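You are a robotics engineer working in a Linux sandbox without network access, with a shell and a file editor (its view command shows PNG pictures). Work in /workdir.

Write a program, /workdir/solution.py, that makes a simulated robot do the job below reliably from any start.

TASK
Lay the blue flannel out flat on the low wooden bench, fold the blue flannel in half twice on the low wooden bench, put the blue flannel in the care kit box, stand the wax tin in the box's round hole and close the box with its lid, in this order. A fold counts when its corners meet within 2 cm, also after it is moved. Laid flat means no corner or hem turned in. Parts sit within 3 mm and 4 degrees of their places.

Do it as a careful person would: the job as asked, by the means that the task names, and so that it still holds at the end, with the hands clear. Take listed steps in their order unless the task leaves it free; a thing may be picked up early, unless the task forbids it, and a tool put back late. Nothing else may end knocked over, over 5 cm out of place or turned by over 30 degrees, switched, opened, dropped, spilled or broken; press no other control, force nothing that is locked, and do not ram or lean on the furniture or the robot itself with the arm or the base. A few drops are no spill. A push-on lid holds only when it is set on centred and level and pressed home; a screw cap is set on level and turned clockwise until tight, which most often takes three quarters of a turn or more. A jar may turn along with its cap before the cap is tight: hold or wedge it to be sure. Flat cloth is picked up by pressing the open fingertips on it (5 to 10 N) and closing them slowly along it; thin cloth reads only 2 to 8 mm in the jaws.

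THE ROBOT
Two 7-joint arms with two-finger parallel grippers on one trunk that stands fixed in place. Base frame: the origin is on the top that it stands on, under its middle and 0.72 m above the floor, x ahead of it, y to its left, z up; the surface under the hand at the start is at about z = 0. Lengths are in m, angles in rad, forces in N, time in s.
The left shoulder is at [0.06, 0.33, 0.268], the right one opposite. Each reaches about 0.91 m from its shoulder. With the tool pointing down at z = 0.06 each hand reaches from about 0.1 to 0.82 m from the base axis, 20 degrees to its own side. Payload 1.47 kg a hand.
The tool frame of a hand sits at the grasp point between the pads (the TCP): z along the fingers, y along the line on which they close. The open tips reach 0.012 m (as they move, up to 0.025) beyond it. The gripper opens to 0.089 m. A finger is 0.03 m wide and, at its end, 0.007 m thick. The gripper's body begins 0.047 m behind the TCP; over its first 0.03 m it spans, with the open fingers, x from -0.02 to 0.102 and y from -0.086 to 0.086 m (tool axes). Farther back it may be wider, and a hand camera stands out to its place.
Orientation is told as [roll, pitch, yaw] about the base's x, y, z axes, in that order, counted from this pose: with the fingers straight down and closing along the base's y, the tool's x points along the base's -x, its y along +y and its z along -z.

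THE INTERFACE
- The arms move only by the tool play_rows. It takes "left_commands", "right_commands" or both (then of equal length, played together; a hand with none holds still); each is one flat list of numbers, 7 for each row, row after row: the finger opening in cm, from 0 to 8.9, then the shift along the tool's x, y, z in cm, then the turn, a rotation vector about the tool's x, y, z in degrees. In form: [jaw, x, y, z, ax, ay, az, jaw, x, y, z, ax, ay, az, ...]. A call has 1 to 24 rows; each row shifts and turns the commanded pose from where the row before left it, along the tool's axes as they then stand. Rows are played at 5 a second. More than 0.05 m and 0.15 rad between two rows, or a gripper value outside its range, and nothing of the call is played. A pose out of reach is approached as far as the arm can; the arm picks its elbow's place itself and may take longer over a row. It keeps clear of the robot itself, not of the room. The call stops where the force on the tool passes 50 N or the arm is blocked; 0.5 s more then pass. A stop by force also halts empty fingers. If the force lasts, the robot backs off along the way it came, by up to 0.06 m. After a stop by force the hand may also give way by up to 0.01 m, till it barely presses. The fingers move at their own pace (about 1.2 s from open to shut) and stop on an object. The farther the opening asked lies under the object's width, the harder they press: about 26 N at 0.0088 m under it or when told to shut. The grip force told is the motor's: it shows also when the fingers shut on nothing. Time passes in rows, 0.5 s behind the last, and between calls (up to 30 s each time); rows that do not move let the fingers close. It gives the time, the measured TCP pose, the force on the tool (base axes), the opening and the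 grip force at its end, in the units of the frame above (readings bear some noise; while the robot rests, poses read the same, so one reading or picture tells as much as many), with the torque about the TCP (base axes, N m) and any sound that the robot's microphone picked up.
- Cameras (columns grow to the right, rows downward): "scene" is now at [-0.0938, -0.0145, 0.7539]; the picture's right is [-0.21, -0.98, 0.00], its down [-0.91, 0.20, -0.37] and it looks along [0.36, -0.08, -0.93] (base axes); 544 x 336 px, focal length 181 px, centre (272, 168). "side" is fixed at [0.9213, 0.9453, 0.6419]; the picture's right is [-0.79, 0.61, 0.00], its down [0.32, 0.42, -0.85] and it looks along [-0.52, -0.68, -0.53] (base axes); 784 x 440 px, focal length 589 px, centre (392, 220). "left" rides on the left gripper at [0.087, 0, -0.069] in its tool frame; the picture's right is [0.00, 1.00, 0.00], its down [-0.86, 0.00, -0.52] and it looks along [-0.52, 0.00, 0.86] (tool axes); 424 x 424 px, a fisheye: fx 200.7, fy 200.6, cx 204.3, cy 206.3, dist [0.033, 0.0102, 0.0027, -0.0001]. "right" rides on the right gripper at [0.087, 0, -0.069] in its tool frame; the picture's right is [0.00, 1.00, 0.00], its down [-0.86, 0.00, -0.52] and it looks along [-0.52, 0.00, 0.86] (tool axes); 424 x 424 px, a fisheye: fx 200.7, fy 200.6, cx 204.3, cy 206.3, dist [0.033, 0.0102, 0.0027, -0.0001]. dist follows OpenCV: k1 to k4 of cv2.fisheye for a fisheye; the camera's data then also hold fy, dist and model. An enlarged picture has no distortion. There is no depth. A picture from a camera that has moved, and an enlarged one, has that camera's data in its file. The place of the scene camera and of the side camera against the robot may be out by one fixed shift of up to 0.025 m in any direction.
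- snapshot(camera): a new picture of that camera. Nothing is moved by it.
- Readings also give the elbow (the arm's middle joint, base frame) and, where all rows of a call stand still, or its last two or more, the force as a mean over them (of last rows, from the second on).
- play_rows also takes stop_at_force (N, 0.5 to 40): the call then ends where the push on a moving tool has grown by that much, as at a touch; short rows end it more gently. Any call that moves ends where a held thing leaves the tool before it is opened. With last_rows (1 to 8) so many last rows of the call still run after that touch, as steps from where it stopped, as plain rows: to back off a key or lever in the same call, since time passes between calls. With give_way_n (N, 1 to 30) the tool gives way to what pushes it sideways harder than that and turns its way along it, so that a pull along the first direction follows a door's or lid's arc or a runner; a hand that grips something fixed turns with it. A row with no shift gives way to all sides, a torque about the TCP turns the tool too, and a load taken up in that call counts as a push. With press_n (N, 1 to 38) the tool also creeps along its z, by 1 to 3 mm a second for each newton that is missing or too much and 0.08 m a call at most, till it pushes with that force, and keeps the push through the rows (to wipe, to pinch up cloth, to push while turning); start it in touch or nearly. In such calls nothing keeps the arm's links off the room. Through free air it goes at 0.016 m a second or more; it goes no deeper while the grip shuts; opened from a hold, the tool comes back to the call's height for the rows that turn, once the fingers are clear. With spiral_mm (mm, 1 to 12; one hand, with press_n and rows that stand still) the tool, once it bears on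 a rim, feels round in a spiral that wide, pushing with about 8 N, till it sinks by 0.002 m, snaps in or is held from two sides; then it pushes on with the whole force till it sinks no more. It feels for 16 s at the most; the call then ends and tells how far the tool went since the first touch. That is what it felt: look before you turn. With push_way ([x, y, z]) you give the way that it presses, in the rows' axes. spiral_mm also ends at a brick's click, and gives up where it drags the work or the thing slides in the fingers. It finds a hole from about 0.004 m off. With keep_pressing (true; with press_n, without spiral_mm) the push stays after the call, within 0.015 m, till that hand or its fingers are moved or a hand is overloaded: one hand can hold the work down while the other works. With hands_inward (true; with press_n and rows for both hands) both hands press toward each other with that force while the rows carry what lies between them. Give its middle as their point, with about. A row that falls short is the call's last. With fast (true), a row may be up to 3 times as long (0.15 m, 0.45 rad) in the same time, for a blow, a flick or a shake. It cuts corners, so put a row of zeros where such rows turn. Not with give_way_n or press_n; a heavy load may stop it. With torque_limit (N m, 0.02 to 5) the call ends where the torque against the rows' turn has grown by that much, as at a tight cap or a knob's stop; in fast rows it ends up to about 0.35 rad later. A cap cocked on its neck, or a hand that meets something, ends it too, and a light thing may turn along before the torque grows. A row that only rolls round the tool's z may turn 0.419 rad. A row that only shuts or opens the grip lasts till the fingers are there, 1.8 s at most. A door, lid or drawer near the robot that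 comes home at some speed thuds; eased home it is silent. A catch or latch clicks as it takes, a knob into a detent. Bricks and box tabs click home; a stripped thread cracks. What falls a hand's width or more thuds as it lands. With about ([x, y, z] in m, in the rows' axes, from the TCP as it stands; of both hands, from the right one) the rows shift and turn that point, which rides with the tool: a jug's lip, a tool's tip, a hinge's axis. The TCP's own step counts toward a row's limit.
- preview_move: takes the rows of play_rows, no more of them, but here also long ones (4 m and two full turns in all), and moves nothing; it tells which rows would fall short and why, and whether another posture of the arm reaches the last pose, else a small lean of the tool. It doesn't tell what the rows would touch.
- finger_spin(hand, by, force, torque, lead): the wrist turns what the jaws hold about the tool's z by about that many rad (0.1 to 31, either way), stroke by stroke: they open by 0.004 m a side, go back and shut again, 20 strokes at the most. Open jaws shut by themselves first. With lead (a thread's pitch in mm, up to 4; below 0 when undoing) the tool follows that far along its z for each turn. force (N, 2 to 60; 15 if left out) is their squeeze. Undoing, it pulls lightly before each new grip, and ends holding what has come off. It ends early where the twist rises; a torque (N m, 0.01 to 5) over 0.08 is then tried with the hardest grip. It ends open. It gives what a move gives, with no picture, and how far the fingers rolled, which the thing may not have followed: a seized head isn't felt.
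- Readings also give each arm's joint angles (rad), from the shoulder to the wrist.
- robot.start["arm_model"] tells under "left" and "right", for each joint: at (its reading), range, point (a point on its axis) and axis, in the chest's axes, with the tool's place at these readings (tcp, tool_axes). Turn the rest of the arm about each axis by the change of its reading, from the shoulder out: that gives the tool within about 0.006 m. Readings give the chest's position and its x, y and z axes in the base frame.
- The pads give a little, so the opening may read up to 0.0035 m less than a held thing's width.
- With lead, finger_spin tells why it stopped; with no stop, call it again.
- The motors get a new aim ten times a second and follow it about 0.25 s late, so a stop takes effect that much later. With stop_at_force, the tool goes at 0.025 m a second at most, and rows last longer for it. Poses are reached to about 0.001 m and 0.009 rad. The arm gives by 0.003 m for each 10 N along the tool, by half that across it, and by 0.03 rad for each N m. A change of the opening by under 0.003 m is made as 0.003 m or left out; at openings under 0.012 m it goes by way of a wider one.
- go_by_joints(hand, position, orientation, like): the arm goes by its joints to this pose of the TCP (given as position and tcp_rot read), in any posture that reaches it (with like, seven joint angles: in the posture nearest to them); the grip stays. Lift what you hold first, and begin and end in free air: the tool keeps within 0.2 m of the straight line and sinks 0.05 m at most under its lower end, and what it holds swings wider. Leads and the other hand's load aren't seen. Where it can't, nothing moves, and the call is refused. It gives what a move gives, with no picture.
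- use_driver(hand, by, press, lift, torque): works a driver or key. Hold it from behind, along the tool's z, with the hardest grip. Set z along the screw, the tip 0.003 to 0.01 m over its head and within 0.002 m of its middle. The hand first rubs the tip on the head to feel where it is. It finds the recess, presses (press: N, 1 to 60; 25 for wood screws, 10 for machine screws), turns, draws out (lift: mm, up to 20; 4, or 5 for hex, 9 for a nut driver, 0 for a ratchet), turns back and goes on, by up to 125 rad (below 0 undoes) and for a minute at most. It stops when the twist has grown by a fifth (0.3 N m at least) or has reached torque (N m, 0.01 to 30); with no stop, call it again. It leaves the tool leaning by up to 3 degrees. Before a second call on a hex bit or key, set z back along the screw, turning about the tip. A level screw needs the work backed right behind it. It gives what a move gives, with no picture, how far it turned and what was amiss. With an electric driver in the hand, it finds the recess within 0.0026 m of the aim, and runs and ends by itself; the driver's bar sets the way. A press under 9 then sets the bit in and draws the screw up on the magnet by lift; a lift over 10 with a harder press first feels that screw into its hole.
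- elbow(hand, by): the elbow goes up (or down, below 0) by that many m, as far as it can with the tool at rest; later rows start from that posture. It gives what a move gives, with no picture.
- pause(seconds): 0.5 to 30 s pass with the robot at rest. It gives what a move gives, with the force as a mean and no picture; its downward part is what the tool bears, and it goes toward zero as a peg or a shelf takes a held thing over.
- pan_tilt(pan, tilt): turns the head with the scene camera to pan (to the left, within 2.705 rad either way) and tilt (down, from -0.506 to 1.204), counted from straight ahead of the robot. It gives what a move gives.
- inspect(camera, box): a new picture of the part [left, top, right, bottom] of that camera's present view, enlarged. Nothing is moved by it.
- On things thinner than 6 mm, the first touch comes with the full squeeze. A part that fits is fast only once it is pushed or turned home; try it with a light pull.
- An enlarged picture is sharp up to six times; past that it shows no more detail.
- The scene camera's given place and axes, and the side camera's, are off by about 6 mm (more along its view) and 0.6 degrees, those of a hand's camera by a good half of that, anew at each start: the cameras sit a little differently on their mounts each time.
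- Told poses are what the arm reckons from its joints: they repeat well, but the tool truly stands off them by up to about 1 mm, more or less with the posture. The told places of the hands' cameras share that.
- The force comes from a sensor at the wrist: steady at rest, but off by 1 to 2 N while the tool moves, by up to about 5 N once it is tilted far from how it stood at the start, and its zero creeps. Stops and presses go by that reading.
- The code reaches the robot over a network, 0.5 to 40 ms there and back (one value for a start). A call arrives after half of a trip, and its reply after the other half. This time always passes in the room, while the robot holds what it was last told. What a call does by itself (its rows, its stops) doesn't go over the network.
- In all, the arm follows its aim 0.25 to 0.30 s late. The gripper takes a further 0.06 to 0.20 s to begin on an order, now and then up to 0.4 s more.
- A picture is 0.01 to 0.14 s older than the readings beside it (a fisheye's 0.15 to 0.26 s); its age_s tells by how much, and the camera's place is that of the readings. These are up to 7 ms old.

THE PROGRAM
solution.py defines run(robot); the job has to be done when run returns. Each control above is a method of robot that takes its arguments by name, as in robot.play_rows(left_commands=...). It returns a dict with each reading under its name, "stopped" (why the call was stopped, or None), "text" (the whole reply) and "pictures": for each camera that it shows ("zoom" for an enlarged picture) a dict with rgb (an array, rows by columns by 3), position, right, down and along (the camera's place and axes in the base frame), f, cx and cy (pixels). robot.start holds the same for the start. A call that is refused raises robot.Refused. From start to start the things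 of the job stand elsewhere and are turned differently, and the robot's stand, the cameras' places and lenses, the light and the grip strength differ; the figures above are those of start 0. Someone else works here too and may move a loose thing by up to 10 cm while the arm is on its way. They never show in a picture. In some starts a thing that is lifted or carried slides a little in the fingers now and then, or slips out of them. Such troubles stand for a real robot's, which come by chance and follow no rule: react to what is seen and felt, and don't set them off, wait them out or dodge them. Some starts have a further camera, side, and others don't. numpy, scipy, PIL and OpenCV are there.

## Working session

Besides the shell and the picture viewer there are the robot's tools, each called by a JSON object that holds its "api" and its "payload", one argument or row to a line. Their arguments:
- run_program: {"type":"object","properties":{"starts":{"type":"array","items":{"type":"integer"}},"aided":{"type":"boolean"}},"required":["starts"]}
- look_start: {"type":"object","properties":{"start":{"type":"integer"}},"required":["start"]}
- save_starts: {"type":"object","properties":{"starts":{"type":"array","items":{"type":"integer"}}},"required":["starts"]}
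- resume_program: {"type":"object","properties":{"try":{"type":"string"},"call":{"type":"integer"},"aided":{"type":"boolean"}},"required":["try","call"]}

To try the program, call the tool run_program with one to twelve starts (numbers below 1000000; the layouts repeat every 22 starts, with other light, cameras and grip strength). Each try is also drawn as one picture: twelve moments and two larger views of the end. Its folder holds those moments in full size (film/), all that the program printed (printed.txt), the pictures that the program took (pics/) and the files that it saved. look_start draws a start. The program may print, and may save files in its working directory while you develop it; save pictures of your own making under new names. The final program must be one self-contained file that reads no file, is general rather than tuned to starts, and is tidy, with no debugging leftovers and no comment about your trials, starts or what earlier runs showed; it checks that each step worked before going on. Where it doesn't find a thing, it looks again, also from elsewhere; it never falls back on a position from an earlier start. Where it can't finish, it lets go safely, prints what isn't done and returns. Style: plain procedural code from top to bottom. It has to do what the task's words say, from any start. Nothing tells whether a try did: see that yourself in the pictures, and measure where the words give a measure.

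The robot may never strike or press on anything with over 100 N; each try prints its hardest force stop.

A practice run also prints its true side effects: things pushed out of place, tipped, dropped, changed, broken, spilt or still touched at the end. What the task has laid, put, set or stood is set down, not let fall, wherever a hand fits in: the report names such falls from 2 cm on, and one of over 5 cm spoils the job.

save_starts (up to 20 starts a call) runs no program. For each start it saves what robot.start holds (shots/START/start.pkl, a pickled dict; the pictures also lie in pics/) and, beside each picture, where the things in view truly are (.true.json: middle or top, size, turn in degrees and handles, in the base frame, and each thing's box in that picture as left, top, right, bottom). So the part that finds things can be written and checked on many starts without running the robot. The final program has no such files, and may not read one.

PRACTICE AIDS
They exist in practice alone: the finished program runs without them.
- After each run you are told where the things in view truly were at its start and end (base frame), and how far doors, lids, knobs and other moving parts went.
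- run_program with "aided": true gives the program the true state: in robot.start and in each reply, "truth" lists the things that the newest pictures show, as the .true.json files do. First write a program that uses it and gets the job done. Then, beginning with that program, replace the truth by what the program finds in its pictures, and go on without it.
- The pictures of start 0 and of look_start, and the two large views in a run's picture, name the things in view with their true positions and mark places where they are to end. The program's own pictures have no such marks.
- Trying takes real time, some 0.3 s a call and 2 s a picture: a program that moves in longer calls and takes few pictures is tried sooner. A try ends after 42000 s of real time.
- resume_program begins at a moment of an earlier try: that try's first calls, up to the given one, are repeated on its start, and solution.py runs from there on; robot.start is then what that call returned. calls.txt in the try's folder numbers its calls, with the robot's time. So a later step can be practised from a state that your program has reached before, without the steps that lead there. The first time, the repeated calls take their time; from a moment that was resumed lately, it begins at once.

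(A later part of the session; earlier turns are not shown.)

View /tmp/a.png

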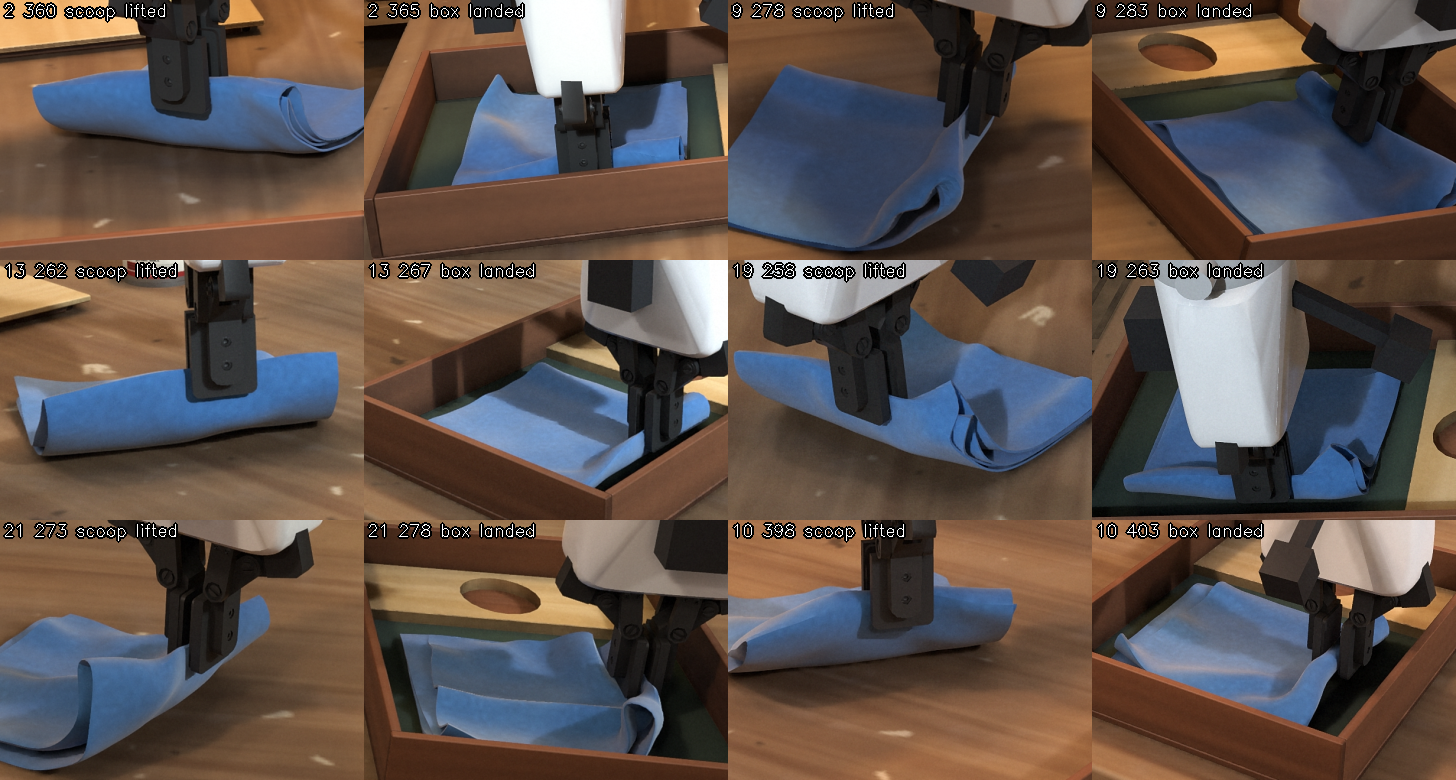

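```bash
cd /workdir; wc -l src/*.py; cat src/clothact.py
```

```text
    90 src/base.py
   570 src/clothact.py
   197 src/clothvis.py
   118 src/devlog.py
    45 src/e1.py
    30 src/e2.py
   108 src/e3.py
    20 src/e4.py
   155 src/e5.py
    92 src/e6.py
    25 src/e7.py
   130 src/find.py
    24 src/head.py
    28 src/l1.py
    44 src/l2.py
    34 src/l3.py
    86 src/l4.py
    73 src/l5.py
   310 src/motion.py
   149 src/plan.py
   213 src/rigid.py
   176 src/rigidact.py
    10 src/state.py
   125 src/vis.py
  2852 total

# ---------------------------------------------------------------- gripping the flannel

def come_down(grips):
    """From above onto the flannel, ready to stop at anything hard."""
    must(move({hand: changed(grip, z=0.05) for hand, grip in grips.items()}, jaw_step=0.02))
    if move(grips, step=0.01, stop_at_force=12):
        must(move(grips, step=0.005, stop_at_force=12))


def squeeze(tracks, press):
    """Presses the open fingertips on the cloth and shuts them along it."""
    if play({hand: track[:1] * 2 + track for hand, track in tracks.items()}, press_n=press):
        play({hand: [changed(measured(hand), jaw=min(p[6], width(hand))) for p in track] for hand, track in tracks.items()}, press_n=press)
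    for _ in range(2):
        if min(ROBOT[hand + "_grasp_force"] for hand in tracks) < 15:
            call("pause", seconds=0.6)
    note_bite(tracks)


def with_opening(p, jaw):
    """The pose with another opening and the fingertips as high as before: wide open, the fingers reach less far."""
    return np.r_[p[:3] + tool_axes(p)[:, 2] * np.interp(jaw, (0.04, 0.06, 0.075, OPEN), (0, 0.004, 0.008, 0.013)), p[3:6], jaw]


def levelled(grips):
    """Presses the open fingertips on the cloth; returns the grips rolled so that both fingers of each hand bear alike."""
    free = {hand: np.array(ROBOT[hand + "_torque"]) for hand in grips}
    for _ in range(2):
        play({hand: [with_opening(grip, grip[6])] * 4 for hand, grip in grips.items()}, press_n=7)
        twist = {hand: (ROBOT[hand + "_torque"] - free[hand])[:2] @ heading(grip[3]) for hand, grip in grips.items()}
        log("twist", twist)
        grips = {hand: tipped(grip, -left_of(heading(grip[3])), 0.04 * twist[hand]) for hand, grip in grips.items()}
    return grips


def gather(grips):
    """Pushes the flannel up into a ridge between the fingertips."""
    come_down({hand: with_opening(grip, grip[6]) for hand, grip in grips.items()})
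    rows = round(max(grip[6] for grip in grips.values()) / 0.01)
    squeeze({hand: [with_opening(grip, jaw) for jaw in (*np.linspace(grip[6], 0.013, rows), 0)] for hand, grip in levelled(grips).items()}, 7)


def scoop(hand, grip, inward):
    """One finger holds the layers down while the other pushes their edge up against it."""
    jaws = list(np.arange(grip[6], 0.0125, -0.005)) + [0.0, 0.0]
    shut = [0.0] + [grip[6] - max(jaw, 0.007) for jaw in jaws[:-1]]
    come_down({hand: grip})
    squeeze({hand: [changed(grip, xy=grip[:2] + inward * by / 2, jaw=jaw) for jaw, by in zip(jaws, shut)]}, 8)


def let_go(hands, opening=0.04, press=3):
    """Opens the fingers while they press, which flattens what they held, and draws the hands up."""
    jaws = [0, 0, 0, *np.linspace(0.0133, opening, round(opening / 0.013))]
    play({hand: [with_opening(measured(hand), jaw) for jaw in jaws] for hand in hands}, press_n=press)
    up = {hand: [changed(measured(hand), z=0.035, jaw=opening), leaned(hand, changed(measured(hand), z=0.1, jaw=opening, toward=(0, 0)))] for hand in hands}
    if move(up, step=[0.015, 0.04]):
        must(move(up, step=[0.015, 0.04]))


def free_hands():
    """Sets down whatever the hands hold, opens them and raises them, away from the other arm's shoulder."""
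    for hand in sorted(HANDS, key=lambda hand: np.linalg.norm(measured(hand)[:2] - SHOULDER[other(hand)])):
        if holds(hand) and not holds(other(hand)):
            move({hand: changed(measured(hand), z=0.007)}, step=0.02, stop_at_force=5)
        if JAW[hand] == 0:
            move({hand: changed(measured(hand), jaw=width(hand) + 0.025)}, rest=2)
        p = measured(hand)
        out = p[:2] - SHOULDER[other(hand)]
        if p[2] < 0.09 or np.linalg.norm(out) < 0.22:
            clear = changed(p, xy=p[:2] + unit(out) * max(0.26 - np.linalg.norm(out), 0), z=max(p[2], 0.12), toward=(0, 0))
            move({hand: leaned(hand, clear)}, step=0.02, stop_at_force=20)


# ---------------------------------------------------------------- laying the flannel flat
# A corner has its point, its two hems, and a side: which of them leads to the corner that the other hand takes.

def carried(p, pivot, to, turn):
    """A pose after the flannel has been turned about the pivot and brought with it to another place."""
    return np.r_[to + spun(p[:2] - pivot, turn), p[2], p[3] + turn, spun(p[4:6], turn), p[6]]


def carried_corner(corner, to):
    """A gripped corner as it lies when the hand has gone on to another pose."""
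    grip, turn = corner["grip"], to[3] - corner["grip"][3]
    return dict(corner, grip=to, point=to[:2] + spun(corner["point"] - grip[:2], turn), hems=spun(corner["hems"], turn))


def with_grip(corner, misses):
    """The corner with a grip across a hem, the outer finger just off the cloth and the inner one clear of folds. After a
    miss it is the other hem, after more the bite is wider."""
    side, wider = corner["side"], 0.01 * min(misses // 2, 2)
    side ^= int(corner["runs"][1 - side] < min(40, corner["runs"][side])) ^ misses % 2
    hem = corner["hems"][side]
    return dict(corner, grip=pose(corner["point"] + 0.009 * hem + (0.015 + wider / 2) * left_of(hem) * (1 - 2 * side), 0.007, angle_of(hem), 0.04 + wider))


def dragged(hand, corner, anchor):
    """The hand's pose when it has dragged a gripped corner away from the anchor."""
    end = drag_end(hand, anchor, corner["grip"][:2])
    return pose(end, 0.02, corner["grip"][3] + wrap(angle_of(anchor - end) - angle_of(corner["hems"].sum(0))), 0)


def spread_plan(corners, first, held):
    """The paths of both hands till the flannel lies at the work place, or None. The first hand brings its corner to held
    before the other takes its own."""
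    trailing = 1 - 2 * corners["right"]["side"]
    centre, along = work_place(trailing)
    back = trailing * left_of(along)
    line = centre - back * (SIDE / 2 - 0.012)
    taken = {**corners, first: carried_corner(corners[first], held)}
    across = unit(taken["left"]["grip"][:2] - taken["right"]["grip"][:2])
    paths = {}
    for hand, sign in zip(HANDS, (1, -1)):
        grip, hem = taken[hand]["grip"], taken[hand]["hems"][taken[hand]["side"]]
        yaw = grip[3] + wrap(angle_of(-sign * across) - angle_of(hem)) + wrap(angle_of(along) - angle_of(across))
        taking = [corners[hand]["grip"], held, held] if hand == first else [changed(grip, z=ABSENT), changed(grip, z=0.1), grip]
        paths[hand] = taking + [changed(grip, xy=grip[:2] - 0.008 * sign * across, z=0.12, jaw=0),
                                pose(line + 0.36 * back + 0.115 * sign * along, 0.275, yaw, 0), pose(line + 0.135 * sign * along, 0.01, yaw, 0)]
    paths = best_turns(paths)
    return paths and {"paths": paths, "centre": centre, "along": along, "back": back, "line": line}


def tease(corners):
    """Presses shut fingertips on the very tips of corners and draws them out of the heap, clear of its pleats."""
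    paths = {}
    for hand, corner in corners.items():
        out, straighter = -unit(corner["hems"].sum(0)), int(np.argmax(corner["runs"]))
        way = spun(-corner["hems"][straighter], 0.8 - 1.6 * straighter)
        choices = [free_stretch(hand, corner["point"] - 0.005 * out, spun(way, turn), V["tease"] - 0.02 * abs(turn), -5, 0.015) for turn in (0, 0.4, -0.4, 0.8, -0.8, 1.2, -1.2)]
        paths[hand] = max(choices, key=lambda path: np.linalg.norm(path[2] - path[1]) if path else -1)
        STAT.append("tease %s%s(%d,%d):%.0f" % (hand[0], corner_name(corner["point"]), *corner["runs"], 1000 * np.linalg.norm(paths[hand][2] - paths[hand][1]) if paths[hand] else -1))
    if len(paths) > 1 and all(paths.values()):
        before, after = (np.linalg.norm((paths["left"][k] - paths["right"][k])[:2]) for k in (1, 2))
        share = np.clip((0.272 - before) / max(after - before, 0.001), 0.4, 1)
        STAT.append("share%.2f" % share)
        paths = {hand: [*path[:2], path[1] + share * (path[2] - path[1])] for hand, path in paths.items()}
    if not stroke(paths, 5) and len(paths) > 1:
        STAT.append("singly")
        for hand, path in paths.items():
            stroke({hand: path}, 5)


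def take_corner(hand, corner, misses):
    """Tells whether the fingers got a sound bite. They don't shut on more than one layer: that would tangle the flannel."""
    grip = corner["grip"]
    travel({hand: changed(grip, z=0.1)})
    come_down({hand: grip})
    play({hand: [grip] * 4}, press_n=7)
    STAT.append("(%d,%d)z%.1f" % (*corner["runs"], 1000 * measured(hand)[2]))
    if measured(hand)[2] > V["thick"] + 0.0005 * misses:
        must(move({hand: leaned(hand, changed(grip, z=0.1, toward=(0, 0)))}))
        tease({hand: corner})
        return False
    squeeze({hand: list(np.linspace(changed(grip, z=measured(hand)[2]), changed(grip, z=measured(hand)[2], jaw=0), 5))}, 7)
    if 0.0017 < width(hand) < 0.012:
        return True
    let_go([hand], grip[6])
    return False


def first_corner(view, misses):
    """Chooses two neighbouring corners. Returns the hand that takes the surer one, the corners, the plan, and whether the
    second has to be looked for again once the first has been pulled."""
    found, outline = corners_around("left", view["outline"])
    lid_gaps = point_gaps(outline, footprint("lid"))
    under_lid = lid_gaps.min() < 0.012
    for doubt, a, b in neighbours(found, outline)[:8]:
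        for corners in sorted(({"left": a, "right": b}, {"left": b, "right": a}), key=lambda c: -pair_room(c["left"]["point"], c["right"]["point"])):
            corners = {hand: with_grip(corner, misses) for hand, corner in corners.items()}
            room = {hand: min(finger_room(corner["grip"]) - 0.002, reach_room(hand, corner["point"], 0.04) + 0.02) for hand, corner in corners.items()}
            first = min(HANDS, key=lambda hand: corners[hand]["doubt"] + 100 * (room[hand] < 0) + 3.5 * (hand == "right")
                        + 8 * (under_lid and np.linalg.norm(corners[hand]["point"] - outline[lid_gaps.argmin()]) < 0.12))
            if room[first] < 0 or corners[first]["doubt"] > 4.5:
                continue
            grip, away = corners[first]["grip"], corners[first]["grip"][:2] - corners[other(first)]["grip"][:2]
            if not under_lid and room[other(first)] > 0 and doubt < 6.5 and pair_room(corners["left"]["point"], corners["right"]["point"]) > -0.06:
                for pull in np.maximum(np.array([0.14, 0.18, 0.21, 0.24]) - np.linalg.norm(away), 0):
                    held = changed(grip, xy=grip[:2] + unit(away) * pull, z=0.012, jaw=0)
                    plan = finger_room(held) > 0 and spread_plan(corners, first, held)
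                    if plan:
                        note_pair(corners, first, held)
                        return first, corners, plan, pull > 0.045
            tail = lid_gaps.argmin() if under_lid else np.linalg.norm(outline - grip[:2], axis=1).argmax()
            held = dragged(first, corners[first], outline[tail])
            moved = carried_corner(corners[first], held)
            hem = unit(moved["hems"].sum(0) + moved["hems"][moved["side"]])
            corners[other(first)] = with_grip({"point": moved["point"] + 0.28 * hem, "hems": np.array([-hem, -hem]), "runs": (0, 0), "side": 1 - moved["side"]}, 0)
            plan = spread_plan(corners, first, held)
            log("pair", doubt, first, corners, held, bool(plan))
            if plan:
                note_pair(corners, first, held)
                return first, corners, plan, True
    raise Trouble("no corner can be taken")


def second_corner(first, corner, near, misses):
    """Looks with the free hand for the neighbour of the corner that the first hand holds."""
    hand, choices = other(first), []
    for found, side in product(corners_around(hand, rectangle(near, 0, (0.21, 0.21)))[0], (0, 1)):
        chord = corner["point"] - found["point"]
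        misfit = max(np.linalg.norm(chord) - 0.305, 0) * 200 + max(0.23 - np.linalg.norm(chord), 0) * 20 + 2.5 * (1 - found["hems"][side] @ unit(chord))
        choices.append((found["doubt"] + misfit + 10 * min(np.linalg.norm(found["point"] - near), 0.1) + (side == corner["side"]), dict(found, side=side)))
    for (doubt, found), more in product(sorted(choices, key=lambda choice: choice[0]), (0, 1)):
        if doubt < 8 and np.linalg.norm(corner["point"] - found["point"]) > 0.12:
            corners = {first: dict(corner, side=1 - found["side"]), hand: with_grip(found, misses + more)}
            plan = finger_room(corners[hand]["grip"]) > 0.002 and reach_room(hand, found["point"], 0.04) > -0.02 and spread_plan(corners, first, corner["grip"])
            log("second", doubt, corners[hand], bool(plan))
            if plan:
                note_pair(corners, first, corner["grip"])
                return corners, plan
    raise Trouble("no second corner can be taken")


def trail(hand, end):
    """Lays what hangs from one hand out in a line, from above the anchor to the end."""
    must(move({hand: [leaned(hand, changed(end, xy=hanging_anchor(hand), z=0.3)), end]}, step=0.035))
    AT["flannel"] = (hanging_anchor(hand) + end[:2]) / 2


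def hanging_anchor(hand):
    return work_place(-1)[0] + np.array([0.04, -0.17] if hand == "left" else [0.0, 0.19])


def pull_taut(plan):
    """Moves the raised hands apart till the hem between them pulls; returns half their distance."""
    tops, along = {hand: path[4] for hand, path in plan["paths"].items()}, plan["along"]
    middle, pulls = (tops["left"][:2] + tops["right"][:2]) / 2, []
    for half in (0.11, 0.119, 0.126, 0.131, 0.135, 0.138, 0.1405, 0.143, 0.1455):
        must(move({hand: leaned(hand, changed(tops[hand], xy=middle + sign * along * half)) for hand, sign in zip(HANDS, (1, -1))}))
        pulls.append((np.array(ROBOT["right_wrist_force"]) - ROBOT["left_wrist_force"])[:2] @ along / 2)
        if pulls[-1] > min(pulls[0], 0.3) + 0.6:
            break
    log("span", 2 * half, np.round(pulls, 2))
    STAT.append("span%.0f" % (2000 * half))
    return half - 0.002 * (pulls[-1] > 2)


def lay_out(plan):
    """Lifts the flannel by the two corners held and lays it down, its lower hem grazing the bench so that it trails."""
    paths, along, back = plan["paths"], plan["along"], plan["back"]
    must(move({hand: path[3] for hand, path in paths.items()}, step=0.025))
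    if not all(map(holds, HANDS)):
        raise Trouble("a corner slipped out of the fingers")
    half = pull_taut(plan)
    spy("taut", np.r_[plan["line"] + 0.3 * back, 0.15], 0.32)
    must(move({hand: [leaned(hand, changed(paths[hand][5], xy=plan["line"] + back * behind + sign * along * half, z=z))
< truncated lines 274-338 >
...ft", end, grip[3])
    must(move({"left": leaned("left", pose((anchor + end) / 2, 0.41, yaw, 0))}, rest=4))
    trail("left", pose(end, 0.008, yaw, 0))
    let_go(["left"])


def stroke(paths, press):
    """Glides shut fingertips over the flannel, which lays over what stands up, then presses and draws them on. Tells
    whether they had room to."""
    paths = all(paths.values()) and (best_turns(paths) if len(paths) > 1 else {hand: best_turn(hand, path) for hand, path in paths.items()})
    if not paths:
        return False
    travel({hand: leaned(hand, changed(path[0], z=0.08)) for hand, path in paths.items()})
    come_down({hand: path[0] for hand, path in paths.items()})
    must(move({hand: path[1] for hand, path in paths.items()}, step=0.008))
    rows = max(7, int(np.linalg.norm([path[2] - path[1] for path in paths.values()], axis=1).max() / 0.007))
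    play({hand: [path[1]] * 3 + list(np.linspace(path[1], path[2], rows)) for hand, path in paths.items()}, press_n=press)
    must(move({hand: [changed(measured(hand), z=0.04), leaned(hand, changed(measured(hand), z=0.1, jaw=0.04))] for hand in paths}))
    return True


def free_stretch(hand, start, way, length, lead=0, height=0.007):
    """Where a stroke comes down to a height, lead millimetres along its way, and the ends of as much of it as there is
    room for; or None."""
    stops = [leaned(hand, pose(start + 0.001 * k * way, 0.005, angle_of(way) + np.pi / 2, 0)) for k in range(min(lead, 0), round(1000 * length) + 1)]
    stops = stops[:np.cumprod([finger_room(p) > 0.002 and reach_room(hand, p[:2], 0.06) > 0 for p in stops]).sum()]
    return stops and [changed(stops[:max(lead, 0) + 1][-1], z=height), stops[:max(-lead, 0) + 1][-1], stops[-1]]


def smooth(view, done):
    """Strokes the two corners of a hem outward; done holds the ways that the stroked hems faced. First comes the hem that
    the hands held, which stands up in a ridge and is pushed over inward before it is drawn out, then the shortest hem,
    then the opposite one."""
    corners, kind = corners_of(view), len(done) % 3
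    lengths, outward = side_lengths(corners), np.array([-left_of(unit(side)) for side in np.roll(corners, -1, 0) - corners])
    for k in np.argsort(lengths if kind == 1 else outward @ (done[-1] if kind else -AT.get("hem", outward[0]))):
        ends, paths = max(corners[[[k, (k + 1) % 4], [(k + 1) % 4, k]]], key=lambda ends: pair_room(*ends)), {}
        for hand, (end, far) in zip(HANDS, (ends, ends[::-1])):
            diagonal, apart = unit(end - corners.mean(0)), unit(end - far)
            if kind:
                paths[hand] = free_stretch(hand, end - 0.012 * diagonal, unit(diagonal + 0.75 * apart), 0.028 + 0.6 * (SIDE - lengths[k]), -30)
            else:
                paths[hand] = free_stretch(hand, end - 0.016 * apart - 0.001 * (V["lead"] + 3) * outward[k], unit(outward[k] + 0.2 * apart),
                                           0.001 * V["lead"] + 0.012 + SIDE - min(lengths[k - 1], lengths[k - 3]), V["lead"], 0.017)
        if stroke(paths, 4):
            STAT.append("hem%d %.0f " % (kind, 1000 * lengths[k]) + "/".join("%s%s:%.0f" % (h[0], corner_name(e), 1000 * np.linalg.norm(paths[h][2][:2] - paths[h][1][:2])) for h, e in zip(HANDS, ends)))
            return done.append(outward[k])
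    raise Trouble("no hem can be stroked")


def skew(view):
    """By how much the diagonal from the first corner is longer than the other."""
    corners = corners_of(view)
    return np.linalg.norm(corners[0] - corners[2]) - np.linalg.norm(corners[1] - corners[3])


def diagonal_turn(view):
    """The direction of the diagonal from the first corner as a doubled angle, so that the other diagonal has the opposite one."""
    corners = corners_of(view)
    return heading(2 * angle_of(corners[0] - corners[2]))


def square_up(view, excess):
    """Stretches the diagonal that is too short: cloth gives on the bias, and the corners of a skewed square don't meet in a fold."""
    corners, k, pull = corners_of(view), int(excess > 0), abs(excess) / 3.1 + 0.0035
    for inset in (0.045, 0.065, 0.085):
        for ends in sorted(corners[[[k, k + 2], [k + 2, k]]], key=lambda ends: -pair_room(*ends)):
            ways = [unit(end - corners.mean(0)) for end in ends]
            if stroke({hand: free_stretch(hand, end - inset * way, way, pull) for hand, end, way in zip(HANDS, ends, ways)}, 5):
                STAT.append("diag %s%s in%.0f pull%.1f" % (corner_name(ends[0]), corner_name(ends[1]), 1000 * inset, 1000 * pull))
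                return
    raise Trouble("the flannel can't be pulled square")


# ---------------------------------------------------------------- folding the flannel

def tipped(p, way, angle):
    """The pose with the wrist tipped along way about the fingertips."""
    return pose_of(p[:3], Rot.from_rotvec(np.r_[left_of(way) * angle, 0]).as_matrix() @ tool_axes(p), p[3], p[6])


def leave_crease(hands, way, ahead, rise, opening):
    """Opens the fingers backward and draws the hands away forward, so that the crease lies down."""
    paths = {}
    for hand in hands:
        p = changed(measured(hand), jaw=0.016)
        closing = tool_axes(p)[:, 1]
        p[:3] -= 0.004 * closing * np.sign(closing[:2] @ way)
        away = changed(p, xy=p[:2] + ahead * way, z=p[2] + rise, jaw=opening)
        paths[hand] = [p, away, leaned(hand, changed(away, z=0.1, toward=(0, 0)))]
    must(move({hand: path[0] for hand, path in paths.items()}, rest=2))
    must(move({hand: path[1:] for hand, path in paths.items()}, step=[0.008, 0.03]))


def fold(grips, take, thick, tip, bias, outlook, creases):
    """Takes the flannel on the line of the fold, lifts it till both halves hang, and lays them down together with the
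    hands tipped forward. The lower half goes round the outside of the bend and needs more length, so the grips lie a bias
    toward the upper. creases: the ways that the creases face which the flannel has already."""
    opening = grips["left"][6]
    hang = (SIDE - opening) / 2
    landing = ((hang + 0.08, hang + 0.029, 0), (hang - 0.01, hang - 0.015, 0.3 * tip), (0.025, 0.019 + thick, tip), (0, 0.008 + thick, tip))
    middle, way, turn = landing_place(grips, landing, outlook)
    grips = {hand: changed(grip, xy=grip[:2] - bias * spun(way, -turn)) for hand, grip in grips.items()}
    pivot, crease, paths = (grips["left"][:2] + grips["right"][:2]) / 2, middle + crease_ahead(grips) * way, {}
    share = next((share for share in (1, 0.8, 0.6, 0.4, 0.2) if all(
        within_reach(hand, tipped(carried(grip, pivot, crease + 0.035 * way, turn), way, share * landing[-1][2])) for hand, grip in grips.items())), 0)
    STAT.append("way%.0f turn%.0f tip%.2f" % (np.degrees(angle_of(way)), np.degrees(turn), share * landing[-1][2]))
    for hand, grip in grips.items():
        down = [tipped(changed(carried(grip, pivot, crease - behind * way, turn), z=z, jaw=0), way, share * tip) for behind, z, tip in landing]
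        top = changed(grip, z=down[0][2], jaw=0)
        path = np.array([top, carried(top, pivot, (pivot + crease - landing[0][0] * way) / 2, turn / 2)] + down)
        paths[hand] = np.vstack([grip, path])
    paths = best_turns(paths)
    if paths is None:
        raise Trouble("the hands have no room to fold")
    log("fold paths", paths, way_gap(paths["left"], paths["right"]))
    travel({hand: changed(path[0], z=0.1) for hand, path in paths.items()})
    take({hand: path[0] for hand, path in paths.items()})
    spy("fold pinched", np.r_[pivot, 0.02], 0.17)
    AT["flannel"], AT["creases"] = middle, [spun(known, turn) for known in creases] + [way]
    must(move({hand: path[1:4] for hand, path in paths.items()}, step=0.025, rest=2))
    note_bite(paths)
    spy("fold top", np.mean([path[3][:3] for path in paths.values()], 0) - [0, 0, 0.08], 0.2)
    must(move({hand: path[4:] for hand, path in paths.items()}, step=0.02))
    spy("fold landed", np.r_[middle, 0.01], 0.18)
    leave_crease(HANDS, way, opening / 2 + 0.013, 0.006, 0.036)


def take_single(grips):
    gather(grips)
    note_gather(grips)
    if not all(0.0015 < width(hand) < 0.008 for hand in HANDS):
        let_go(HANDS, grips["left"][6], 7)
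        raise Trouble("the fingers got a poor bite")


def take_double(grips, hem_hand):
    """Gathers both layers; a bite that is too thin holds only one, and one that is too thick is wedged and won't hold."""
    for opening in (0.045, 0.07, 0.045):
        grips = {hand: changed(grip, jaw=opening) for hand, grip in grips.items()}
        STAT.append("\n   g%.0f" % (1000 * opening))
        gather(grips)
        note_gather(grips, hem_hand)
        if 0.0034 < width(hem_hand) < 0.0075 and width(other(hem_hand)) > V["crease bite"]:
            return
        let_go(HANDS, opening, 7)
    raise Trouble("the fingers got a poor bite")


def fold_first(view):
    """What a side lacks in length is curled up at the hem that the hands held, so its true middle lies toward that hem."""
    corners = corners_of(view)
    sides = (np.roll(corners, -1, 0) - corners) / side_lengths(corners)[:, None]
    curled = np.clip(SIDE + 0.0015 - side_lengths(corners), 0, 0.01) * (sides @ AT.get("hem", np.zeros(2)))
    mids = (corners + np.roll(corners, -1, 0) + curled[:, None] * sides) / 2
    k = max(range(4), key=lambda k: pair_room(mids[k], mids[k - 2]))
    along, grips = unit(mids[k] - mids[k - 2]), {}
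    for hand, mid, sign in zip(HANDS, (mids[k], mids[k - 2]), (1, -1)):
        choices = [pose(mid - sign * inset * along, 0.007, angle_of(along), 0.045) for inset in (0.012, 0.02, 0.028, 0.036)]
        grips[hand] = max(choices, key=lambda grip: min(finger_room(grip), 0.006))
    fold(grips, take_single, 0.0015, 0.35, V["bias1"], before_second, [])


def edge_toward(view, out, shift=0):
    """The middle of the side of the folded flannel that faces about this way, on its very edge, and the side's normal."""
    corners = corners_of(view)
    sides = np.roll(corners, -1, 0) - corners
    k = cross(out, sides / side_lengths(corners)[:, None]).argmax()
    mid, out = corners[k] + sides[k] / 2 + shift, -left_of(unit(sides[k]))
    d = view["outline"] - mid
    near = (np.abs(cross(out, d)) < 0.02) & (np.abs(d @ out) < 0.04)
    return mid + out * np.median(d[near] @ out), out


def fold_second(view):
    crease, hem = (edge_toward(view, sign * AT["creases"][0])[0] for sign in (1, -1))
    middle, across = (crease + hem) / 2, unit(hem - crease)
    hem_hand = "left" if second_room(middle, across) > second_room(middle, -across) else "right"
    STAT.append("hem %s" % hem_hand[0])
    grips = {hem_hand: pose(hem - 0.003 * across, 0.008, angle_of(-across), 0.045),
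             other(hem_hand): pose(crease + 0.017 * across, 0.012, angle_of(across), 0.045, -0.25 * across)}
    fold(grips, lambda grips: take_double(grips, hem_hand), 0.0034, V["tip"], V["bias2"], before_box, AT["creases"][:1])


def into_box(view):
    """Takes the folded flannel by its last crease and draws it low over the box's near wall onto the felt."""
    crease, out = edge_toward(view, AT["creases"][1])
    aside = -np.sign(left_of(out) @ AT["creases"][0]) * 0.015
    point, (felt, forward) = crease + aside * left_of(out), way_into_box()
    grip = pose(point - 0.011 * out, 0.01, angle_of(out) + np.pi / 2, 0.042, 0.07 * out)
    held = changed(grip, xy=point - 0.02 * out, z=0.04, jaw=0, toward=(0, 0))
    yaw = grip[3] + wrap(angle_of(forward) - angle_of(out))
    over = [leaned("left", pose(felt + aside * left_of(forward) + ahead * forward, z, yaw, 0))
            for ahead, z in ((-0.17, 0.035), (-0.135, 0.07), (-0.07, 0.07), (0.01, 0.05), (0.055, 0.016))]
    path = best_turn("left", [grip, held] + over)
    travel({"left": changed(path[0], z=0.1)})
    scoop("left", path[0], -out)
    must(move({"left": path[1]}, step=0.015, rest=2))
    note_bite(["left"])
    spy("scoop lifted", np.r_[point - 0.04 * out, 0.02], 0.12)
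    if not holds("left"):
        raise Trouble("the fingers caught nothing")
    AT["flannel"], AT["creases"] = felt, [spun(way, yaw - grip[3]) for way in AT["creases"]]
    must(move({"left": path[2:]}, step=0.02))
    note_bite(["left"])
    spy("box landed", np.r_[felt, 0.03], 0.16)
    leave_crease(["left"], forward, 0.02, 0.025, 0.026)


def lies_in_box(view):
    return inside(rectangle(way_into_box()[0], AT["box"][2], (0.2, 0.2)), view["outline"]) > -0.003


def pack_flannel():
    """Looks at the flannel and does the next thing that it needs, till it lies in the box, folded twice."""
    folds, expected, failures, spreads, misses, teased, stroked, pulls, grain, upset = -1, -1, 0, 0, 0, 0, [], 0, np.zeros(2), False
    while ROBOT["clock"] < V["limit"] + 30 * expected:
        try:
            if upset:
                free_hands()
                find_things(sweep(0))
            view, upset = see_flannel((0.39, 0.39, 0.33, 0.26)[expected + 1]), False
            shown = folds_shown(view, len(stroked) > 2)
            cloth_stat(shown, view)
            if shown is None or shown > expected or (shown == 0 and len(stroked) < V["strokes"]) or (shown == folds and failures > 3):
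                shown = -1
            failures *= shown == folds
            folds, expected = shown, shown + 1
            grain = grain * bool(stroked) + skew(view) * diagonal_turn(view) * (pulls == 0)
            excess = skew(view) + 0.003 * np.sign(grain @ diagonal_turn(view))
            if folds == 0 and abs(excess) > 0.003 + 0.001 * pulls and pulls < 3:
                pulls, expected = pulls + 1, 0
                square_up(view, excess)
            elif folds == 0:
                spreads = 1
                fold_first(view)
            elif folds == 1:
                spreads, stroked, pulls = 2, [], 0
                fold_second(view)
            elif folds == 2:
                expected = 2
                locate("box")
                if lies_in_box(view):
                    return
                into_box(view)
            elif view["area"] > (0.95 if stroked else 0.8) * SIDE**2 and squarely(view) and len(stroked) < 6 and failures < 2:
                smooth(view, stroked)
            elif spreads > (1 if view["area"] < 0.62 * SIDE**2 else 4) or misses > 4 or point_gaps(view["outline"], footprint("box")).min() < -0.02:
                spreads, misses, teased, stroked, pulls = 0, 0, 0, [], 0
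                STAT.append("shake")
                shake_out(view)
            else:
                spreads, stroked, pulls = spreads + 1, [], 0
                outcome, failures = spread(view, misses, teased), 0
                spreads, misses, teased = (spreads, 0, 0) if outcome == "spread" else (spreads - 1, misses + (outcome == "missed"), teased + 1)
        except Trouble as trouble:
            note_trouble(trouble)
            failures, upset = failures + 1, True
    raise Trouble("the flannel would not lie as it should")
```

```bash
cd /workdir; sed -n 236,305p src/clothact.py; cat src/e7.py; cat src/devlog.py
```

```text
    return half - 0.002 * (pulls[-1] > 2)


def lay_out(plan):
    """Lifts the flannel by the two corners held and lays it down, its lower hem grazing the bench so that it trails."""
    paths, along, back = plan["paths"], plan["along"], plan["back"]
    must(move({hand: path[3] for hand, path in paths.items()}, step=0.025))
    if not all(map(holds, HANDS)):
        raise Trouble("a corner slipped out of the fingers")
    half = pull_taut(plan)
    spy("taut", np.r_[plan["line"] + 0.3 * back, 0.15], 0.32)
    must(move({hand: [leaned(hand, changed(paths[hand][5], xy=plan["line"] + back * behind + sign * along * half, z=z))
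                      for behind, z in ((0.22, 0.237), (0.03, 0.022), (0, 0.007))] for hand, sign in zip(HANDS, (1, -1))}, step=0.03))
    let_go(HANDS)
    AT["flannel"], AT["hem"], AT["creases"] = plan["centre"], -back, []


def spread(view, misses, teased):
    """Takes the flannel by two neighbouring corners and lays it out; tells what came of it. Where one slips, the other is kept."""
    first, corners, plan, look_again = first_corner(view, misses)
    pleated = {hand: corner for hand, corner in corners.items() if "doubt" in corner and min(corner["runs"]) < (52, 32, 0)[min(teased, 2)]}
    if pleated and view["area"] < 0.9 * SIDE**2:
        tease(pleated)
        return "teased"
    path = plan["paths"][first]
    corner, near = dict(corners[first], grip=path[0]), corners[other(first)]["point"]
    if not take_corner(first, corner, misses):
        return "missed"
    misses = 0
    must(move({first: [changed(p, z=0.012 + 0.018 * look_again, jaw=0) for p in path[:2]] + [path[1]]}, step=0.025))
    for _ in range(4):
        if look_again:
            corners, plan = second_corner(first, carried_corner(corner, measured(first)), near, misses)
        hand, look_again, corner = other(first), True, dict(corner, side=corners[first]["side"])
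        corners = {first: corner, hand: dict(corners[hand], grip=plan["paths"][hand][2])}
        near = corners[hand]["point"]
        if not take_corner(hand, corners[hand], misses):
            misses += 1
            continue
        try:
            lay_out(plan)
            return "spread"
        except Trouble:
            STAT.append("slip")
            if holds("left") == holds("right"):
                raise
        first = "left" if holds("left") else "right"
        corner = corners[first]
        move({other(first): leaned(other(first), changed(measured(other(first)), z=max(measured(other(first))[2], 0.12), jaw=0.04))})
        travel({})
        end = dragged(first, carried_corner(corner, measured(first)), hanging_anchor(first))
        end[3] = within_turn(first, end[:2], end[3])
        trail(first, end)
        near = end[:2] + 0.26 * unit(hanging_anchor(first) - end[:2])
    raise Trouble("the flannel would not spread")


def shake_out(view):
    """Lifts the flannel by its top layer, so that its folds fall open, and lays it down in a line. It is taken near its
    outline, or in the middle if it is drawn out already."""
    depth = cv2.distanceTransform(view["mask"], cv2.DIST_L2, 3)
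    spots = view["points"][depth > min(28, 0.7 * depth.max())][::7, :2]
    gaps = np.array([point_gaps(spots, thing) for thing in things()])
    gaps[0] = np.abs(gaps[0] + WALL / 2)
    room = np.minimum(gaps.min(0) - 0.035, 0.75 - np.linalg.norm(spots - SHOULDER["left"], axis=1))
    outward = np.sign(0.18 - cv2.minEnclosingCircle(view["outline"].astype(np.float32))[1])
    free_corner = view["centre"] - 0.04 * sum(AT.pop("creases", []))
    spot = spots[(outward * np.linalg.norm(spots - view["centre"], axis=1) + 5 * (spots - view["centre"]) @ (free_corner - view["centre"]) + 10 * np.minimum(room, 0)).argmax()]
    grip = best_turn("left", leaned("left", pose(spot, 0.012, angle_of(spot - view["centre"]), 0.045)))
    travel({"left": changed(grip, z=0.1)})

ORDER = XORDER

def run(robot):
    ROBOT.update(robot.start, robot=robot)
    k = int(np.argmin(np.linalg.norm(np.array(ORDER) - robot.start["left_position"], axis=1)))
    V.update({"limit": 390, "go on": 0, "tries": 4, "bias1": 0.0, "tip": 0.55, "bias2": 0.0, "thick": 0.0028, "tease": (0.06, 0.08)[k % 2], "apart": 0.3,
              "lead": (15, 15, 7)[k % 3], "strokes": 1, "crease bite": (0.003, 0.0018)[k // 2 % 2]})
    V.update(XVAR)
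    log(k, V); print("k", k)
    failed = False
    for part in (survey, pack_flannel, lambda: persist(place_tin, "tin"), lambda: failed or persist(place_lid, "lid")):
        try:
            part()
        except Trouble as e:
            note_trouble(e); free_hands(); failed = True; V["tries"] = 2
            if part is pack_flannel and not V.get("go on"): break
        except Exception:
            log(traceback.format_exc()); STAT.append(traceback.format_exc()[-150:])
            free_hands(); break
        STAT.append("@%.0f\n" % ROBOT["clock"])
        if ROBOT["clock"] > V["limit"] + 20: break
    travel({})
    log("STAT", *STAT)
    print("real", round(time.time() - T0))

import pickle, time, traceback
np.set_printoptions(precision=4, suppress=True, linewidth=200)
EVENTS = []
TAG = [""]
SIDECAM = {}
T0 = time.time()

def log(*a):
    with open("log.txt", "a") as f:
        print(f"[{ROBOT.get('clock', 0):6.1f} {time.time() - T0:5.0f}]", *a, file=f)

def note_picture(pic):
    EVENTS.append({"tag": TAG[0], "camera": pic["camera"], "position": pic["position"], "cx": pic["cx"], "clock": ROBOT["clock"], "truth": ROBOT.get("truth"),
                   "mount": {k: v.copy() for k, v in MOUNT.items()}, "pose": {h: measured(h) for h in HANDS}})
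    pickle.dump(EVENTS, open("events.pkl", "wb"))

def truth(name):
    for e in [ROBOT] + EVENTS[::-1] + [ROBOT["robot"].start]:
        for t in e.get("truth") or []:
            if t["name"] == name:
                return t

def show(tag, *hands):
    for h in hands or HANDS:
        log(tag, h, measured(h), "F", ROBOT[h + "_wrist_force"], "w", ROBOT[h + "_grip_width"], ROBOT[h + "_grasp_force"], "q", ROBOT[h + "_joint angles"])

def spy(tag, point, size=0.2):
    start = SIDECAM or ROBOT["robot"].start["pictures"]
    if "side" not in start:
        return
    TAG[0] = tag
    pic = start["side"]
    u, v = project(pic, point)
    r = size * pic["f"] / np.linalg.norm(point - pic["position"])
    box = np.clip([u - r, v - r * 0.56, u + r, v + r * 0.56], 0, [784, 440, 784, 440])
    if box[2] - box[0] > 20 and box[3] - box[1] > 10:
        picture("side", box)
    t = truth("blue flannel")
    log(tag, "true", t["own_corners"], t["top_z"], t["lies_open"])

STAT = []
V = {}

def check(name, place, share):
    t = truth({"box": "care kit box", "lid": "maple box lid", "tin": "red wax tin"}[name])
    if t:
        log("check", name, TAG[0], "share %.2f" % share, "err mm", ((place[:2] - t["centre"][:2]) * 1000).round(1), "deg", np.degrees(wrap(place[2] - np.radians(t["yaw"]), np.pi)).round(1) * (name != "tin"),
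            "z", place[3].round(4), place[4:], "true", t["centre"], t["tilt"])

def cloth_stat(shown, view):
    t = truth("blue flannel")
    text = "\n %.0fs s%s a%.2f" % (ROBOT["clock"], shown, view["area"] / SIDE**2)
    if t:
        oc = np.array(t["own_corners"])
        d = np.sort(np.linalg.norm(oc[:, None] - oc[None], axis=-1)[np.triu_indices(4, 1)])
        log("seen", shown, "true", t["own_corners"], t["lies_open"], t["top_z"])
        d = (d * 1000).round().astype(int)
        if d[0] > 240: text += " D%.0f/%.0f" % (1000 * (np.linalg.norm(oc[0] - oc[2]) - np.linalg.norm(oc[1] - oc[3])), 1000 * skew(view) * (1 if corner_name(corners_of(view)[0]) in "02" else -1))
        text += " %s o%.2f z%.0f" % (d[-1:] if d[-1] < 120 else d[:2] if d[1] < 120 else d[:4], t["lies_open"], t["top_z"] * 1000)
    STAT.append(text + ":")

def note_bite(hands):
    for hand in hands:
        show("bite", hand)
    STAT.append("/".join("%s%.1f" % (hand[0], width(hand) * 1000) for hand in hands))

def corner_name(point):
    t = truth("blue flannel")
    if not t:
        return "?"
    d = np.linalg.norm(np.array(t["own_corners"])[:, :2] - point, axis=1)
    return str(d.argmin()) if d.min() < 0.012 else "x"

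def note_corners(corners):
    log("corners", [(corner_name(c["point"]), c["point"], round(c["doubt"], 1)) for c in corners])

def note_pair(corners, first, held):
    STAT.append("pair(%s)" % " ".join(h[0] + corner_name(corners[h]["point"]) + "*" * (h == first) for h in HANDS) + "drag%.0f" % (1000 * np.linalg.norm(held[:2] - corners[first]["grip"][:2])))

def note_trouble(trouble):
    log(traceback.format_exc())
    STAT.append("!! " + str(trouble).replace("the commanded pose", "|").split("|")[0][:90])

def note_call(name):
    if name not in ("snapshot", "inspect"):
        with open("moves.txt", "a") as f:
            print("%.1f" % ROBOT["clock"], name, *[x for h in HANDS for x in (h[0], measured(h)[:4].round(3), np.round(ROBOT[h + "_joint angles"], 2), ROBOT[h + "_grip_width"], ROBOT[h + "_grasp_force"])], file=f)

def note_gather(grips, hem_hand=None):
    TAG[0] = "gathered"
    for hand in HANDS:
        show("gathered", hand); log("torque", ROBOT[hand + "_torque"])
    picture(hem_hand or "left", (130, 200, 290, 360))
    t = truth("blue flannel")
    if t:
        a, b = grips["left"][:2], grips["right"][:2]
        oc = np.array(t["own_corners"])
        STAT.append("sym" + ",".join("%.0f" % (1000 * v) for v in cross(unit(a - b), oc[:, :2] - a)))

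def note_stack(view, expected):
    if expected < 1 or not squarely(view) or view["area"] > 0.6 * SIDE**2 or "creases" not in AT:
        return
    corners = corners_of(view)
    order = np.argsort(corners @ np.sum(AT["creases"], 0))[:1 if len(AT["creases"]) == 2 else 2]
    boxed = point_gaps(AT["flannel"], footprint("box")) < 0
    for k in order:
        out = unit(unit(corners[k] - corners[k - 1]) + unit(corners[k] - corners[k - 3]))
        at = corners[k] - 0.012 * out
        yaw = best_turn("left", pose(at, 0.1, angle_of(-out), 0), 2 * np.pi)[3]
        for tag, height, ahead in (("stack above", 0.19, 0.0), ("stack aslant", 0.155, 0.11))[len(AT["creases"]) == 1:2 - boxed]:
            TAG[0] = "stack plain"
            try:
                pic = look_down(at, height, yaw, ahead=ahead)
            except Trouble:
                continue
            TAG[0] = tag
            enlarged(pic, np.c_[rectangle(at, 0, (0.06, 0.06)), np.full(4, 0.005)])
```

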